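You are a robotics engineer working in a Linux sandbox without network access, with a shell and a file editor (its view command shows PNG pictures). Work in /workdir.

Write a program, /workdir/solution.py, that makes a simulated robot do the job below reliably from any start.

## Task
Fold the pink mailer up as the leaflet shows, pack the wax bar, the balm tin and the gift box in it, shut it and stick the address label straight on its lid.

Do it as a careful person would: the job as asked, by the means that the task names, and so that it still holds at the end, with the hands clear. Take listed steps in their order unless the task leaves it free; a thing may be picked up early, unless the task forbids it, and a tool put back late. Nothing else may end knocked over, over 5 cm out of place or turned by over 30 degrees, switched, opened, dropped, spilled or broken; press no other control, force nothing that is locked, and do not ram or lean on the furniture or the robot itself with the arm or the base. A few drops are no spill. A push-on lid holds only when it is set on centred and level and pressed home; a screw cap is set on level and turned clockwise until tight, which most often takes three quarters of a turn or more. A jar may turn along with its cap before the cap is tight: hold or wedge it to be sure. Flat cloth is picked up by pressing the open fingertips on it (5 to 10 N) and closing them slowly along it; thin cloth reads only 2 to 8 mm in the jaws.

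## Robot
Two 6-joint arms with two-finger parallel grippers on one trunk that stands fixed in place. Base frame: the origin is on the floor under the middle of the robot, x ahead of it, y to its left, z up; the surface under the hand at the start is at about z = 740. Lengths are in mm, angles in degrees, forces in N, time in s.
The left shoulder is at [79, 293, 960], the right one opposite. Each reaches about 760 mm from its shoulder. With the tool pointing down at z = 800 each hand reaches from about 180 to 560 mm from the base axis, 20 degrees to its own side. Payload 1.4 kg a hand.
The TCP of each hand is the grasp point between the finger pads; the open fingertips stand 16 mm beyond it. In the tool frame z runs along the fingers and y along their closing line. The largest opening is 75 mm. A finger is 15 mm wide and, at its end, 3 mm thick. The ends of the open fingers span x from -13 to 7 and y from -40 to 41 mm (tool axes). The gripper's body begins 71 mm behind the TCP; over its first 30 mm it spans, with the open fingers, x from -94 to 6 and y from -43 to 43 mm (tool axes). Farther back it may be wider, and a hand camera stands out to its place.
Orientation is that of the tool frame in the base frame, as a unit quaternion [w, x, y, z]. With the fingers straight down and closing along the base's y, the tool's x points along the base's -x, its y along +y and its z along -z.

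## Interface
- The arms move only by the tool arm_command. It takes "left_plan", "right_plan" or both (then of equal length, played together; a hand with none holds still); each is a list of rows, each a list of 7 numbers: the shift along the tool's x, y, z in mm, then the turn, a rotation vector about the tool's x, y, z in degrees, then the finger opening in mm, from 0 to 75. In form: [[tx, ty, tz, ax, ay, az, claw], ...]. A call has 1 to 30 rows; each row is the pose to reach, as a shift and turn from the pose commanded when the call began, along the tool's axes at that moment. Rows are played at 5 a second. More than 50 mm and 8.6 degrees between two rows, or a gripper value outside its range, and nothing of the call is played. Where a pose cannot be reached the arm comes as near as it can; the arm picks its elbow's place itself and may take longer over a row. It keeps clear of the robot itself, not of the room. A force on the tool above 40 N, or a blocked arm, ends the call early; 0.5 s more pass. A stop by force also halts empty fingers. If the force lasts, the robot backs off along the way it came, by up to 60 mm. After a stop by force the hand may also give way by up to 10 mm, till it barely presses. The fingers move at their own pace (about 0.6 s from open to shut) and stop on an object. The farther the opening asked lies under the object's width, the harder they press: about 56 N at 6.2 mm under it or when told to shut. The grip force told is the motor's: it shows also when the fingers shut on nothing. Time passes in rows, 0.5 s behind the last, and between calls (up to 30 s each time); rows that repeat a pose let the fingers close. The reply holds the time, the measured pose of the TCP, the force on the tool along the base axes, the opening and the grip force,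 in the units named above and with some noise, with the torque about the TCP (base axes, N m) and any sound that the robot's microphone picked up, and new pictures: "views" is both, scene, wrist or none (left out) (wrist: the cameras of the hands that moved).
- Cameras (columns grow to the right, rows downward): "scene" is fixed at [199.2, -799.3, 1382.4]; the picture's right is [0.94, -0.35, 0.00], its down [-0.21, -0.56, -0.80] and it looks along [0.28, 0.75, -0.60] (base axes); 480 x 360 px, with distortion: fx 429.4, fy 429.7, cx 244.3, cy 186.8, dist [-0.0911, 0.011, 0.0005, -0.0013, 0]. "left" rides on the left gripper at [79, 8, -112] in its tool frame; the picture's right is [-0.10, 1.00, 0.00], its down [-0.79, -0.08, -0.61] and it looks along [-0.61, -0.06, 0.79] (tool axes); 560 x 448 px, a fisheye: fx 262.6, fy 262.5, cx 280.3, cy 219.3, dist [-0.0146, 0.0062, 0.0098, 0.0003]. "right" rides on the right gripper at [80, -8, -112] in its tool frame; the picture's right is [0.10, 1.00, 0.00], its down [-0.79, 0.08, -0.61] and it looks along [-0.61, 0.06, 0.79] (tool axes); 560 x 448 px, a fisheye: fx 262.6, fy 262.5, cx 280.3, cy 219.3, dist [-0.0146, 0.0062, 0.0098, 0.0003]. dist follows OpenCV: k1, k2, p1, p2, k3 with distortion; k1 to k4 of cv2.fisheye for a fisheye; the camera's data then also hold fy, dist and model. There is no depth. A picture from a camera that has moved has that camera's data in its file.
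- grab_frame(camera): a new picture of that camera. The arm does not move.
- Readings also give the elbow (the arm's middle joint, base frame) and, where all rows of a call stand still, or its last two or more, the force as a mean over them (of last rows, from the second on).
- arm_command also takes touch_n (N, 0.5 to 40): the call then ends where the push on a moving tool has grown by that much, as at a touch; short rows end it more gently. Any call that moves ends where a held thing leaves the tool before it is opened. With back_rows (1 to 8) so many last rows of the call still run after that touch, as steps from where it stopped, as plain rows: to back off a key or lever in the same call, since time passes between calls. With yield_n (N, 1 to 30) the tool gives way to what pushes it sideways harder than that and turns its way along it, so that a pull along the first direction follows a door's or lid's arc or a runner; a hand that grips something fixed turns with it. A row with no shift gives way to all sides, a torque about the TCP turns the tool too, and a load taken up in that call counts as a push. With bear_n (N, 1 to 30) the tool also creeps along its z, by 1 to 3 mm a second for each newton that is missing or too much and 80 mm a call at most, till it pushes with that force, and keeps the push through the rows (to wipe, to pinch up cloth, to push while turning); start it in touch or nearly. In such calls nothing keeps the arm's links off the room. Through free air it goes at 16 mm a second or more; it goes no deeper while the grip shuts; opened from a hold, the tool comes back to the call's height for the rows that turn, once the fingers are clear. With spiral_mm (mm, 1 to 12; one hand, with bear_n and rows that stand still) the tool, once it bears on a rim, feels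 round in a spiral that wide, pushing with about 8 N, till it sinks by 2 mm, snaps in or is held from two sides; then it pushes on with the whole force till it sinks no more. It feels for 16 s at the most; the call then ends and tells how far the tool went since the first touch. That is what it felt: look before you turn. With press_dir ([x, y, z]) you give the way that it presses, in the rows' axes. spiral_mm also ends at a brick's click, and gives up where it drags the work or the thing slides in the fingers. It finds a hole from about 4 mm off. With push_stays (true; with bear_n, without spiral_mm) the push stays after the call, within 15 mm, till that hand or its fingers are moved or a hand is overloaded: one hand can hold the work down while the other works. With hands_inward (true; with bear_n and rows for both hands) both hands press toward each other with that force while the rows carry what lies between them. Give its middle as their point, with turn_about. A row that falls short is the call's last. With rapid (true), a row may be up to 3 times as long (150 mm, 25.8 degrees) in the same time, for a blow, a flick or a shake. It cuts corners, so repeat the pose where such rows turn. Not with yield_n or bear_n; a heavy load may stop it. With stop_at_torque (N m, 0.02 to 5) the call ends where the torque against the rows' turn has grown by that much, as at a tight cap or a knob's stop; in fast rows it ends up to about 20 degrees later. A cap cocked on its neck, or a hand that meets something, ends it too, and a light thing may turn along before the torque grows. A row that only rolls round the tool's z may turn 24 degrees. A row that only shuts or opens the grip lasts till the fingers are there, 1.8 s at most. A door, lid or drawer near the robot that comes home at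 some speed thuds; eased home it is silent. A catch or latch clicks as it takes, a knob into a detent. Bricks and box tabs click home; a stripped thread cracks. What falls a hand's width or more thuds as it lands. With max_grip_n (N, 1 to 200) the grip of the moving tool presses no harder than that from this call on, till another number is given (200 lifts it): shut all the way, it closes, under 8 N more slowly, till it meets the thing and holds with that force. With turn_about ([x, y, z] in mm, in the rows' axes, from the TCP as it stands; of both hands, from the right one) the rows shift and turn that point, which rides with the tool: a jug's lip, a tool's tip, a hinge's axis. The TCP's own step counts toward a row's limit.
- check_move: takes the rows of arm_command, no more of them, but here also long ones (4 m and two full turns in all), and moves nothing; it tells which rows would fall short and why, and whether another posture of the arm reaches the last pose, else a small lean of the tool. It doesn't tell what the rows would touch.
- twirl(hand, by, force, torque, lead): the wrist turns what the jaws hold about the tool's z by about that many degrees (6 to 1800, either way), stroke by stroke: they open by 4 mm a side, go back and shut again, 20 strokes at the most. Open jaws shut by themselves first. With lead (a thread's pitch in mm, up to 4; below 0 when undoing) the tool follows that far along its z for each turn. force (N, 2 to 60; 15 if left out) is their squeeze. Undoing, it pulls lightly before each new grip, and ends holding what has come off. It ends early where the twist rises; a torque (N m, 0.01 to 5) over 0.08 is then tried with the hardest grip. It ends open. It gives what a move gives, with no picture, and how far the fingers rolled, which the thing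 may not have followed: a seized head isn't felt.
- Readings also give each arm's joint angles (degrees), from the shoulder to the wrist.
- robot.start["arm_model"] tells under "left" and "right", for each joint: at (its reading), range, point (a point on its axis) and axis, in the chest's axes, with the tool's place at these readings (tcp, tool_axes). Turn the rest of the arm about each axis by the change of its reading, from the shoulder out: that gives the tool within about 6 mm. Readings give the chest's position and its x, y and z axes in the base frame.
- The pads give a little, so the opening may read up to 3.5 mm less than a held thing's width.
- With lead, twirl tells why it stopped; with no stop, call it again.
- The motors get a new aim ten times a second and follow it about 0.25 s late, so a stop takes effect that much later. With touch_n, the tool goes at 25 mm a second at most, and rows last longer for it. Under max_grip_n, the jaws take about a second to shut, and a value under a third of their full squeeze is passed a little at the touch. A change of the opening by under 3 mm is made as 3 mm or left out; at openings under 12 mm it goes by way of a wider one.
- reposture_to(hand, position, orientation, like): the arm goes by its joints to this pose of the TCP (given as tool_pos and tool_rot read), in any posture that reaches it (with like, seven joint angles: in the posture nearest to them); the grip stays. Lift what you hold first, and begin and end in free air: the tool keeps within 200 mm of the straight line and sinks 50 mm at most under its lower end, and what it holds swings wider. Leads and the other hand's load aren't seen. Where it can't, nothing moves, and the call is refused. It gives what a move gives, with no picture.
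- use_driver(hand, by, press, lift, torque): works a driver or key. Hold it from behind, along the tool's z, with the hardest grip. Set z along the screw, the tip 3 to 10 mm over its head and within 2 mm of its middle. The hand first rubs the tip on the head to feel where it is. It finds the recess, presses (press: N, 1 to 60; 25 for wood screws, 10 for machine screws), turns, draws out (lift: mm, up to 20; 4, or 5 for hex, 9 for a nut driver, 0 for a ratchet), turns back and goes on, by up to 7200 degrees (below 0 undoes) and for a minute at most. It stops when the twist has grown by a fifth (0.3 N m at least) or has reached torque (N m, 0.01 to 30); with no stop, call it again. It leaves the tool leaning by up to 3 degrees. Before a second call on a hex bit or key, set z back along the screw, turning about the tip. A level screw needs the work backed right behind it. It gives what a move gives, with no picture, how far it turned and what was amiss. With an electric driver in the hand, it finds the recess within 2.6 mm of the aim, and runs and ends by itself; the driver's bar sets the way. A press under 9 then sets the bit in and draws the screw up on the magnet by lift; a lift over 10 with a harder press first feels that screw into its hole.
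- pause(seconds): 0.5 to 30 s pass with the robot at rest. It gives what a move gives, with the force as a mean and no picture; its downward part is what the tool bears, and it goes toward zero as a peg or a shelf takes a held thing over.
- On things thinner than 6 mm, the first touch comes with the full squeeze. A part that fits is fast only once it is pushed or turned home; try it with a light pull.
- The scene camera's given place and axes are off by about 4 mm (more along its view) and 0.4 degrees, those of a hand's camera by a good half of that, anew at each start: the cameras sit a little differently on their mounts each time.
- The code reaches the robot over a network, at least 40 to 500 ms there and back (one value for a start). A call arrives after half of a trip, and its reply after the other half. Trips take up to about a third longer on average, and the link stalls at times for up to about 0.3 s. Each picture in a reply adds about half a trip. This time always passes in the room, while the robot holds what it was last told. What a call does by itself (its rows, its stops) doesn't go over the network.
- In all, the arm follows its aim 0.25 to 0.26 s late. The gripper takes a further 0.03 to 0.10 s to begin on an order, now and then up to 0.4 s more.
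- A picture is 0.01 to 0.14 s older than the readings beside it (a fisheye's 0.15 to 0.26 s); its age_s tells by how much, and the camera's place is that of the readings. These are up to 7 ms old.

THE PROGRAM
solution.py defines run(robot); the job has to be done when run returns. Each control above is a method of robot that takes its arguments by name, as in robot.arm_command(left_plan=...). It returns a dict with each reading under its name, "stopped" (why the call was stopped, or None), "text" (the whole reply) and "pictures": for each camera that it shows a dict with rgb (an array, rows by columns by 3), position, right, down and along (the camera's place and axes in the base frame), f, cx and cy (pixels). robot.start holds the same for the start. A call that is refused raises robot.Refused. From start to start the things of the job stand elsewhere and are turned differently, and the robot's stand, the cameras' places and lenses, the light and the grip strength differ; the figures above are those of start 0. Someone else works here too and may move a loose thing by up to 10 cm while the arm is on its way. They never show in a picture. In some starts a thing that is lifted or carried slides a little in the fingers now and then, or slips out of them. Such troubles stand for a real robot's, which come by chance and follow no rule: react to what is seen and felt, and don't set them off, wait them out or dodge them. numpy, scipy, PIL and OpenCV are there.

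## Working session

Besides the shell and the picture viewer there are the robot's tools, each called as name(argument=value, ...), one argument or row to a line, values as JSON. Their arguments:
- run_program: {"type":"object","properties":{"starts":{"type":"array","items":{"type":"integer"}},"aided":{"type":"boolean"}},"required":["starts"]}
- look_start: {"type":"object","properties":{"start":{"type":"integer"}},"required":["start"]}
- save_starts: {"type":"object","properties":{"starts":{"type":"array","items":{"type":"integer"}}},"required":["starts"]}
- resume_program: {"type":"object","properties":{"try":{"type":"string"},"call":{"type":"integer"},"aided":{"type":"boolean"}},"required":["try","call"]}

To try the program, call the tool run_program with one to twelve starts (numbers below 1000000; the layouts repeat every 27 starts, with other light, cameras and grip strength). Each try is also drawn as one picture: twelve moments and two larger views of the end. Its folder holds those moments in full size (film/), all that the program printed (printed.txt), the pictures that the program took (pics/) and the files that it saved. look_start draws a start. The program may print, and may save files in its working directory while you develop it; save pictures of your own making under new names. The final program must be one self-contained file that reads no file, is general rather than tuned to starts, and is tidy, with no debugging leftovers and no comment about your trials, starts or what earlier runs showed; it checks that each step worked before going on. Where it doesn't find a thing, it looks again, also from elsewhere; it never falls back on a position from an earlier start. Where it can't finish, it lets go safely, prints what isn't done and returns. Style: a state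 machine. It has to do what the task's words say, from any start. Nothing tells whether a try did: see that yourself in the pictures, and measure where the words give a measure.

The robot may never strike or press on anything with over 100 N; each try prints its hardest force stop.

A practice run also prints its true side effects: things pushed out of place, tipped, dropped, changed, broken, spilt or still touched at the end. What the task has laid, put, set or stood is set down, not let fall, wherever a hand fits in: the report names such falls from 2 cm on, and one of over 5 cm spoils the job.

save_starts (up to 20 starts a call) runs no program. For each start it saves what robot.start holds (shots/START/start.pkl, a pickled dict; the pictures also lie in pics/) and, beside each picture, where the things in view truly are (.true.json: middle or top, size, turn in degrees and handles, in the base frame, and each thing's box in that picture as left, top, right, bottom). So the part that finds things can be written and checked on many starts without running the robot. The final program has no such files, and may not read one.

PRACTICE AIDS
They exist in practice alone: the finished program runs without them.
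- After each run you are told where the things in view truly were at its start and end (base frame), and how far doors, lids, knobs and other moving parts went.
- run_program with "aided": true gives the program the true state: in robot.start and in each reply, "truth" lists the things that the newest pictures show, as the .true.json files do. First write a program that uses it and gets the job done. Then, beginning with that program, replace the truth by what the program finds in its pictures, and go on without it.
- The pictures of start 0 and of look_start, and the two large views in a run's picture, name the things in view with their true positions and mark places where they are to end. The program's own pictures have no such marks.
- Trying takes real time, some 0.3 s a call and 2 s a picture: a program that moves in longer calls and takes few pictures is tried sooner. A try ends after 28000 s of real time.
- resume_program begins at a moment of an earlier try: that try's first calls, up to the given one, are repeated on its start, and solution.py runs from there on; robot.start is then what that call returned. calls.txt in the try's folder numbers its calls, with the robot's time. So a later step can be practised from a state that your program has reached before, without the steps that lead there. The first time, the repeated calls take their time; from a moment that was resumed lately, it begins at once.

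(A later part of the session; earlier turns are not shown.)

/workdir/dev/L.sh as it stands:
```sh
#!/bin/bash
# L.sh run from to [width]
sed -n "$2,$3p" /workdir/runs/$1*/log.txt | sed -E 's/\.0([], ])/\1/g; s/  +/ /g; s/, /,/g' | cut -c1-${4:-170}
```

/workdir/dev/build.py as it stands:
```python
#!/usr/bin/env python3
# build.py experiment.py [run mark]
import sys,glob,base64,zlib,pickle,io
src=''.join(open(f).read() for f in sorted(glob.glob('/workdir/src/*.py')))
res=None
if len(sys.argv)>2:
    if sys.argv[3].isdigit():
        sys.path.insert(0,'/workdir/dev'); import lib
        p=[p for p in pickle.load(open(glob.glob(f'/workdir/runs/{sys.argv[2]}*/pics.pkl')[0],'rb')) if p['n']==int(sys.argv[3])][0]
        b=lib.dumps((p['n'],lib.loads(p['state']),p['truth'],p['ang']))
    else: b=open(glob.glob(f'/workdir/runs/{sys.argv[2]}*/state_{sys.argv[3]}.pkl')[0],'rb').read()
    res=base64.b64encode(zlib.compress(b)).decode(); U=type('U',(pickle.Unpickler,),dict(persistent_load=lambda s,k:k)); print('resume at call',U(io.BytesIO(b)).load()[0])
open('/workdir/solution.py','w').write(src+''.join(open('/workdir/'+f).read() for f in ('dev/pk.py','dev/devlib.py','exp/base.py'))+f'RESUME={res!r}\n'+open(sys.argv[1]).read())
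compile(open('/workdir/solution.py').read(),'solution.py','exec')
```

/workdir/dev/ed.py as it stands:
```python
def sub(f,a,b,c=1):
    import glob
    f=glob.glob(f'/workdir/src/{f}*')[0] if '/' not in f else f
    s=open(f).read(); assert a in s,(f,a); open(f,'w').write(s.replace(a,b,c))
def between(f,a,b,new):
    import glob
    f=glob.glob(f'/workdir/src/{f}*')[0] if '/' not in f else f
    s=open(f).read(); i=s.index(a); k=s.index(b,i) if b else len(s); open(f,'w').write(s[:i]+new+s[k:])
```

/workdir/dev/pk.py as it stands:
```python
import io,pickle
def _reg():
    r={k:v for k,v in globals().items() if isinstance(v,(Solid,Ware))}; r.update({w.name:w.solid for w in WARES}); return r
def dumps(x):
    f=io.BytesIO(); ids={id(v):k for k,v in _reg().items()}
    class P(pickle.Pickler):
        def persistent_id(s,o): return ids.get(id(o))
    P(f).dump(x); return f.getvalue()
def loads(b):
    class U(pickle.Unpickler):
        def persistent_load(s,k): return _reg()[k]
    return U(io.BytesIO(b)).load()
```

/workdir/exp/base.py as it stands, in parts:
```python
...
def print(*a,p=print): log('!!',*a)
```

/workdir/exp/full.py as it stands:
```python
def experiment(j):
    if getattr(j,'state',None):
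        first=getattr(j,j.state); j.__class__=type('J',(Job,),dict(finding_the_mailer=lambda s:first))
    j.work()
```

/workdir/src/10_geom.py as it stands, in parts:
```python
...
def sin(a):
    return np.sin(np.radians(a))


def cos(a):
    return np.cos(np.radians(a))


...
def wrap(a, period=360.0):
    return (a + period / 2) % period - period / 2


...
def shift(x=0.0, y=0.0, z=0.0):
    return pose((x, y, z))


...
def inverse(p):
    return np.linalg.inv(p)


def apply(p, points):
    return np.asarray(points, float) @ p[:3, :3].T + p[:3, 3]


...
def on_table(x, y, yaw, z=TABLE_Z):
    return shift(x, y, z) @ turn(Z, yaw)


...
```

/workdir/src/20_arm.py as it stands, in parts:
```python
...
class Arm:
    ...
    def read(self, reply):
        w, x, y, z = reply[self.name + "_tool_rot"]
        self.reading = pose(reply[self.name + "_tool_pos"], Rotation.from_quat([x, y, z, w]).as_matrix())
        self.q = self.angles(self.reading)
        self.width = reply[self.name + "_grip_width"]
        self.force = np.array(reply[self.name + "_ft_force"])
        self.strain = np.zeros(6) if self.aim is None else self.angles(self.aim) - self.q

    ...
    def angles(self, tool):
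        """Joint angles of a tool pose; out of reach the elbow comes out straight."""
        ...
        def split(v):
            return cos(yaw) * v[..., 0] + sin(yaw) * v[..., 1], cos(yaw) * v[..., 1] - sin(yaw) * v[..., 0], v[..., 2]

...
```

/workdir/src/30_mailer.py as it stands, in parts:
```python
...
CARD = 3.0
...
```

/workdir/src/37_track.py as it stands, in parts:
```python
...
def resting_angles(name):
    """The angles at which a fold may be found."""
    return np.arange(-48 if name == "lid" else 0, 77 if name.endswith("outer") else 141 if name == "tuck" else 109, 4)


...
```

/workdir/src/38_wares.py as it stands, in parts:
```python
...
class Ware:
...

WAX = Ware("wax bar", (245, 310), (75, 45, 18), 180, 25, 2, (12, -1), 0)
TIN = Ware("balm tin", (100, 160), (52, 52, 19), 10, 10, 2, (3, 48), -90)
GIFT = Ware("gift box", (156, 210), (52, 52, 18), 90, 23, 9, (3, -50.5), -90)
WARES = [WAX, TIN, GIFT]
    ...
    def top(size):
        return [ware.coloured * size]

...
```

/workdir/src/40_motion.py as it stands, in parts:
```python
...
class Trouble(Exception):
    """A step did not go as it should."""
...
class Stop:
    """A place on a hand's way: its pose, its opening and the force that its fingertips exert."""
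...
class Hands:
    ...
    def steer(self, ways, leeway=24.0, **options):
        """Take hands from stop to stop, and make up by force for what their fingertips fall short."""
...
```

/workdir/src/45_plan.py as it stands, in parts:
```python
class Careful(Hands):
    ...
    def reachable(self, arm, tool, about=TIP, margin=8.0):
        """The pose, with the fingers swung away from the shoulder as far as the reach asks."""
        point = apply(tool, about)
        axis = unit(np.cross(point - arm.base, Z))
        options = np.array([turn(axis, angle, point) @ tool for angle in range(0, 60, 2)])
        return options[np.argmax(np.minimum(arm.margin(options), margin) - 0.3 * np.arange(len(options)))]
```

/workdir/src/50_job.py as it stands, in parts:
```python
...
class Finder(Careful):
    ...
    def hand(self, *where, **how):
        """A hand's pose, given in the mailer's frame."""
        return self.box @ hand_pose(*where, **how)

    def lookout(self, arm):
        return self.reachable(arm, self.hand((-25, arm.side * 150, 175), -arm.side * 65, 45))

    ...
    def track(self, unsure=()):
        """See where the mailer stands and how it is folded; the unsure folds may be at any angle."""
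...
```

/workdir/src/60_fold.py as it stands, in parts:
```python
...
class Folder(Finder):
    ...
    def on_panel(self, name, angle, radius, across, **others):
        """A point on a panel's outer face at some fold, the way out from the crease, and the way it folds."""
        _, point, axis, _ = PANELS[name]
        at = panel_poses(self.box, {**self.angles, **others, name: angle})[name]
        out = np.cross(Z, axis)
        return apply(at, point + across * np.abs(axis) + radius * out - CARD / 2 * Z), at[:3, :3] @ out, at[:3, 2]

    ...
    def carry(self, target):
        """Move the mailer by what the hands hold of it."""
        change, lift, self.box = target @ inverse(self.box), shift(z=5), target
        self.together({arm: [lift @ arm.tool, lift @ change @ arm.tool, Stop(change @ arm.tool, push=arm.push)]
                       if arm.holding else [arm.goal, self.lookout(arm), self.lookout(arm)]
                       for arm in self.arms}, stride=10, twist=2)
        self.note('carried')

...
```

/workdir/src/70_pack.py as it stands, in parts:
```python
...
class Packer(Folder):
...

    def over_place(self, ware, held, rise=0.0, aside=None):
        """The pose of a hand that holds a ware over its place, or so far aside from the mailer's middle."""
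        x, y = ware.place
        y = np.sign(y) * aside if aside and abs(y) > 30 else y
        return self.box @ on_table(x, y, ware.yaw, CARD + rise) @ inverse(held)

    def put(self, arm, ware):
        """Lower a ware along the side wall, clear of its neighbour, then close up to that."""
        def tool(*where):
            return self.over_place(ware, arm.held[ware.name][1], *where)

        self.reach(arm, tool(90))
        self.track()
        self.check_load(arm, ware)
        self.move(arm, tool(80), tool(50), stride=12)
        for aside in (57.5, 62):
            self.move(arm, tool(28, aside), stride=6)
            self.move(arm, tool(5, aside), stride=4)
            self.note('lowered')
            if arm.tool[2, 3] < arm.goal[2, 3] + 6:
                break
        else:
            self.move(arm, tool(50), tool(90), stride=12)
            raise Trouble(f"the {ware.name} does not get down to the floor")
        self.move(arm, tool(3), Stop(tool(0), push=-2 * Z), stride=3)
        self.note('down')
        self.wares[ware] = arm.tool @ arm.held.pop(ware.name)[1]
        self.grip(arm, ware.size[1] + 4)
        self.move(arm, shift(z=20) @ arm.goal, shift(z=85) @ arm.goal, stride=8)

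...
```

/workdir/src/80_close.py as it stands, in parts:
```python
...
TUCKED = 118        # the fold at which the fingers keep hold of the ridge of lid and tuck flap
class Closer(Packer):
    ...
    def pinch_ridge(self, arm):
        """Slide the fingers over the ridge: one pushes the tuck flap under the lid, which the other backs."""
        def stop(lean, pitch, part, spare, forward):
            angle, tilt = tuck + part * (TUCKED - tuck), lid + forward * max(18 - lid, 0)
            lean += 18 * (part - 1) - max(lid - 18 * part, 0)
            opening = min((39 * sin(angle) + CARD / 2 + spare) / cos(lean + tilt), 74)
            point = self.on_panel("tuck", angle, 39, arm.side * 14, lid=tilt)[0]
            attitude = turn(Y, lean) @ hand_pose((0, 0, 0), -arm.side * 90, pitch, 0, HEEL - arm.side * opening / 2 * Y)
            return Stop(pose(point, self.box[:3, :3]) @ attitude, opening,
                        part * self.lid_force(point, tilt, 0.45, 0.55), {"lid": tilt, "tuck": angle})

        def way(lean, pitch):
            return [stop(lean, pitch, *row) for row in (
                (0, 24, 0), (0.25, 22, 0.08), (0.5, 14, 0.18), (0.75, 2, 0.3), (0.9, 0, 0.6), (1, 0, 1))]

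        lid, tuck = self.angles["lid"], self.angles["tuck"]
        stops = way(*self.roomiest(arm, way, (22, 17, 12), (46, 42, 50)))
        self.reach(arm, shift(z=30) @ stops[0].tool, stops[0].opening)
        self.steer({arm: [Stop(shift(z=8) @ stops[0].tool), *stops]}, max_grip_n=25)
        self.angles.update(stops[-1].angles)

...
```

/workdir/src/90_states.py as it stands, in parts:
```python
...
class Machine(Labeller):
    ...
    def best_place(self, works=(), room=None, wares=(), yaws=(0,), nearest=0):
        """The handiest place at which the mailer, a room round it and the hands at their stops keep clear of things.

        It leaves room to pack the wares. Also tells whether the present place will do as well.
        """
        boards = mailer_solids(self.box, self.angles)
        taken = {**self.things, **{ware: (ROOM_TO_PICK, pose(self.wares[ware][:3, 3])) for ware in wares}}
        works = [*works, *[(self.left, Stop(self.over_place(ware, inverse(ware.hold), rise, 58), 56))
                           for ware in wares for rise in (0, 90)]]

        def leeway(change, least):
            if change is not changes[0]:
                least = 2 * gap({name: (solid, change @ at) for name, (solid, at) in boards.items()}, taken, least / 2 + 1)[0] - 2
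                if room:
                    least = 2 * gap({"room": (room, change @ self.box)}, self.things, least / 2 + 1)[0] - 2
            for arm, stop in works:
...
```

View /workdir/v/a.png

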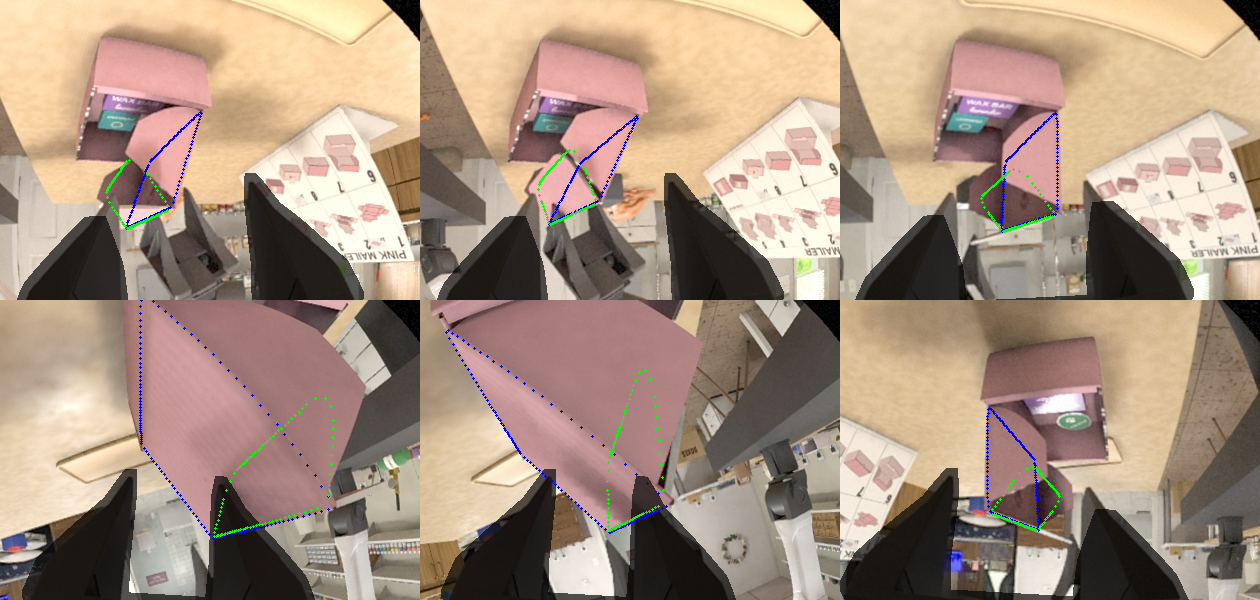

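```bash
cd /workdir && cat > dev/t76.py <<'E'
exec(open('dev/lib.py').read())
for d in sorted(x for a in sys.argv[1:] for x in glob.glob(f'runs/{a}*')):
    out=[]
    for m in 'packing1 packing2 packing3 squaring_the_wings creasing_the_tuck_flap tucking_the_flap_in'.split():
        if not os.path.exists(f'{d}/state_{m}.pkl'): continue
        n,st,T,ang=loads(open(f'{d}/state_{m}.pkl','rb').read()); b=T['pink mailer']; B=inverse(on_table(*b['centre'][:2],b['yaw']+90))
        out.append(' '.join('%d,%d'%tuple(apply(B,T[w.name]['centre'])[:2].round()) for w in (TIN,WAX,GIFT) if abs(apply(B,T[w.name]['centre'])[1])<90))
    if out: print(d[5:],' | '.join(out),'yaws',[int(wrap(T[w.name]['yaw']-b['yaw'],90)) for w in (WAX,GIFT)])
E
python3 dev/t76.py 11
```

```text
111_start4 15,3 | -1,52 15,3 | -6,59 10,10 -7,-38 yaws [-2, -2]
113_start4 12,2 | 0,52 12,3 yaws [0, -2]
113_start7 11,1 | 2,52 11,1 | -5,56 8,6 -4,-43 | -5,57 7,7 -6,-42 | -5,57 7,7 -7,-41 yaws [-3, -3]
114_start11 6,-1 yaws [0, 8]
114_start6 10,-3 | -2,47 10,-3 | -9,47 5,-3 -10,-53 | -13,48 3,-1 -14,-51 | -12,48 4,-1 -13,-51 yaws [-1, -4]
117_start10 9,2 | 0,49 9,1 | 0,50 9,2 2,-46 | -6,52 6,2 -3,-47 | -8,53 4,3 -5,-46 | -9,54 4,3 -4,-46 yaws [0, -1]
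117_start14 11,0 | 0,49 11,0 | 0,51 11,3 2,-46 | -6,53 8,3 -3,-45 | -7,53 8,3 -3,-45 | -8,53 8,3 -4,-45 yaws [-1, -1]
117_start15 7,0 | 1,50 8,0 | 0,50 8,2 2,-47 | -7,51 5,2 0,-47 | -9,51 4,2 -2,-46 | -8,51 4,2 -1,-46 yaws [-1, -1]
```

```bash
cd /workdir && python3 - <<'E'
exec(open('dev/ed.py').read())
sub('38','25, 2, (12, -1), 0)','25, 2, (12, -3.5), 0)')
sub('38','10, 2, (3, 48), -90)','10, 2, (3, 45.5), -90)')
sub('38','9, (3, -50.5), -90)','9, (3, -54), -90)')
between('70','    def over_place(','    def put(','''    def over_place(self, ware, held, rise=0.0, aside=0.0):
        """The pose of a hand that holds a ware over its place, or so much nearer to the wall beside it."""
        x, y = ware.place
        return self.box @ on_table(x, y + aside * round(y / 50), ware.yaw, CARD + rise) @ inverse(held)

''')
sub('70','(57.5, 62)','(7.5, 12)')
sub('90','rise, 58), 56))','rise, 8), 56))')
sub('50','''        return self.reachable(arm, self.hand((-25, arm.side * 150, 175), -arm.side * 65, 45))''',
'''        """A hand's pose for overlooking the mailer; it is higher while the tuck flap stands out at the top."""
        high = self.angles.get("tuck", 0) > 30 and self.angles["lid"] < 60
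        return self.reachable(arm, self.hand((-25, arm.side * 150, 175 + 50 * high), -arm.side * 65, 45))''')
sub('80','''            angle, tilt = tuck + part * (TUCKED - tuck), lid + forward * max(18 - lid, 0)
            lean += 18 * (part - 1) - max(lid - 18 * part, 0)
            opening = min((39 * sin(angle) + CARD / 2 + spare) / cos(lean + tilt), 74)
            point = self.on_panel("tuck", angle, 39, arm.side * 14, lid=tilt)[0]''',
'''            angle, tilt, radius = tuck + part * (TUCKED - tuck), lid + forward * np.clip(45 - lid, 0, 21), 43 - 4 * part
            lean += 18 * (part - 1) - max(lid + 3 * part, 0)
            opening = min((radius * sin(angle) + CARD / 2 + spare) / cos(lean + tilt), 74)
            point = self.on_panel("tuck", angle, radius, arm.side * 14, lid=tilt)[0]''')
sub('80','(0, 24, 0), (0.25, 22, 0.08), (0.5, 14, 0.18), (0.75, 2, 0.3), (0.9, 0, 0.6), (1, 0, 1))]','(0, 22, 0), (0.25, 22, 0.3), (0.5, 16, 0.45), (0.75, 4, 0.55), (0.9, 0, 0.75), (1, 0, 1))]')
sub('80','''        self.steer({arm: [Stop(shift(z=8) @ stops[0].tool), *stops]}, max_grip_n=25)
''','''        self.steer({arm: [Stop(shift(z=8) @ stops[0].tool), *stops[:4]]}, max_grip_n=25)
        self.angles.update(stops[3].angles)
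        self.track(["lid", "tuck"])
        if self.angles["tuck"] < 86:
            raise Trouble("the finger does not fold the tuck flap")
        self.steer({arm: stops[4:]})
''')
sub('37','''    return np.arange(-48 if name == "lid" else 0, 77 if name.endswith("outer") else 141 if name == "tuck" else 109, 4)''',
'''    most = {"front": 89, "back": 89, "outer": 77, "tuck": 141}.get(name.split()[-1], 109)
    return np.arange(-48 if name == "lid" else 0, most, 4)''')
E
dev/L.sh 117_start14 1 400 200 | sed -n '/mark raising_the_back_wall /,/mark standing/p'; cat src/45_plan.py
```

```text
== mark raising_the_back_wall 241 t 621.6
 take_ear (90,) []
[244] gripped [362,63,742] -2 0 RFE=82 RBE=91 RO=46 RT=1 | l (-25,152,175) (1,1,0) F(2,0,-1) w74 r (87,-92,28) (-1,-2,-2) F(-3,-2,2) w2
[245] ('heaved',47) [353,60,741] -1 0 back=45.5 RI=1 | r (51,-95,44) (-6,-5,0) F(0,1,7) w2
[247] seen (353,60,-2) [ 0.6 -1.7 -0.3] sh0.97 back=45/46 RBE=83/91
== mark raising_the_back_wall+ 247 t 639.1
[250] gripped [352,61,741] -1 0 LBE=90 | l (57,91,43) (-2,1,-1) F(-3,1,0) w2
 place [420. -2. 0. 18. 18.]
 ! 251 stopped in row 16 (right hand): the force on the tool passed its limit at 40 N (the readings are from after the stop); the commanded pose is now the measured one
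!! Trouble while raising the back wall: the arm was stopped: stopped in row 16 (right hand): the force on the tool passed its limit at 40 N (the readings are from after the stop); the commanded pose i
[255] seen (416,2,1) [ 1.7 -0.7 -0.3] sh0.99 LBE=87/90 RBE=85/90
== mark raising_the_back_wall++ 255 t 657.1
 place [420. -2. 0. 18. 18.]
[261] seen (415,4,0) [ 1.4 1. -0.2] sh0.99 LBE=91/90 RBE=75
[262] ('heaved',88) [412,2,741] 2 0 front=70.9 back=87.2 | l (25,89,35) (-3,2,2) F(2,1,4) w2 r (-22,-152,177) (2,0,2) F(0,1,-1) w75
[264] seen (412,4,2) [ 0.5 0.3 -0. ] sh0.99 back=87/87 LFE=86/87 RBE=86
== mark standing_the_walls_upright 264 t 676.6


class Careful(Hands):
    """Chooses among ways by how clear they keep of the room, the mailer and the other arm."""

    AMPLE = 12.0

    def __init__(self, robot):
        super().__init__(robot)
        self.box = None         # the mailer's frame
        self.angles = {}        # its folds
        self.things = {}        # placed solids of what else is on the table

    def other(self, arm):
        return self.left if arm is self.right else self.right

    def leeway(self, arm, stops, beat=-np.inf):
        """The least room (mm) at any of the stops; the search ends once it is down to `beat`."""
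        other, least = self.other(arm), self.AMPLE
        for margin in arm.margin([stop.tool for stop in stops]):
            least = min(least, 3 * (margin - 3))
        partner = arm_solids(other, other.goal, other.opening)
        opening, angles = arm.opening, dict(self.angles)
        for stop in stops:
            if least <= beat:
                break
            opening = opening if stop.opening is None else stop.opening
            angles.update(stop.angles)
            solids, boards = arm_solids(arm, stop.tool, opening), mailer_solids(self.box, angles)
            fingers = {name: solids.pop(name) for name in list(solids) if name.startswith(("tip", "finger"))}
            standing = {name: board for name, board in boards.items()
                        if name not in stop.angles and apply(board[1], board[0].middle)[2] > TABLE_Z + 5}
            least = gap({**solids, **fingers}, {**partner, **PLATFORM}, least + 8)[0] - 8
            least = gap(solids, {**boards, **TABLE, **self.things}, least)[0]
            least = gap(fingers, {**standing, **self.things}, least - 6)[0] + 6
        return least

    def roomiest(self, arm, way, *choices, least=-5.0):
        """The choices, preferred ones first, for which way(*choice) leaves the most room."""
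        best, most = None, -np.inf
        for choice in itertools.product(*choices):
            room = self.leeway(arm, way(*choice), most + 1)
            if room > most + 1:
                best, most = choice, room
        if most < least:
            raise NoRoom(f"there is no room for the {arm.name} hand")
        return best

    def reach(self, arm, tool, opening=None):
        """Bring a free hand to a pose, by a detour where the direct way is tight."""
        opening = arm.opening if opening is None else opening

        def corners(rise, back, out):
            aside = shift(-back, arm.side * out, rise)
            return [self.reachable(arm, aside @ end) for end in (arm.goal, tool) if rise or back or out] + [tool]

        def way(*detour):
            qs = [arm.wanted, *arm.motor_angles(np.array(corners(*detour)))]
            return [Stop(arm.true_pose(a + (b - a) * part), opening) for a, b in zip(qs, qs[1:])
                    for part in steps(0, 1, 1 / (np.abs((b - a) / [4, 5, 6, 8, 10, 15]).max() + 1e-6))]

        least = min(self.leeway(arm, [Stop(arm.goal, opening)]), 0) - 5
        for corner in corners(*self.roomiest(arm, way, (0, 60, 130), (0, 60), (0, 80), least=least)):
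            self.swing({arm: corner}, {arm: opening})

    def reachable(self, arm, tool, about=TIP, margin=8.0):
        """The pose, with the fingers swung away from the shoulder as far as the reach asks."""
        point = apply(tool, about)
        axis = unit(np.cross(point - arm.base, Z))
        options = np.array([turn(axis, angle, point) @ tool for angle in range(0, 60, 2)])
        return options[np.argmax(np.minimum(arm.margin(options), margin) - 0.3 * np.arange(len(options)))]
```

```bash
cd /workdir && python3 - <<'E'
exec(open('dev/ed.py').read())
sub('60','Stop(change @ arm.tool, push=arm.push)]','Stop(change @ arm.tool, push=-2 * Z)]')
E
cat dev/dd.sh; timeout 560 dev/dd.sh 10 2>&1 | tail -12 | cut -c1-200; python3 dev/build.py exp/full.py
```

```text
#!/bin/bash
/workdir/dev/d.sh "$@" | grep -v "^astride" | sed -E 's/ +/ /g; s/\. /,/g; s/\.\]/]/; s/ place //' | tr -d '\n' | sed 's/=====/\n/g'

 10[430,-66,0,1,14] DRAG[430,-66,0,14,14][420,-66,0,18,18][410,-66,0,-11,18] SLIDE[ 420,-114,0,-0,18] SLIDE[420,-10,0,-19,18] SLIDE heaved 41[420,-10,0,18,18] heaved 88 take_ear (20,) [(9, 'tip -1', '
```

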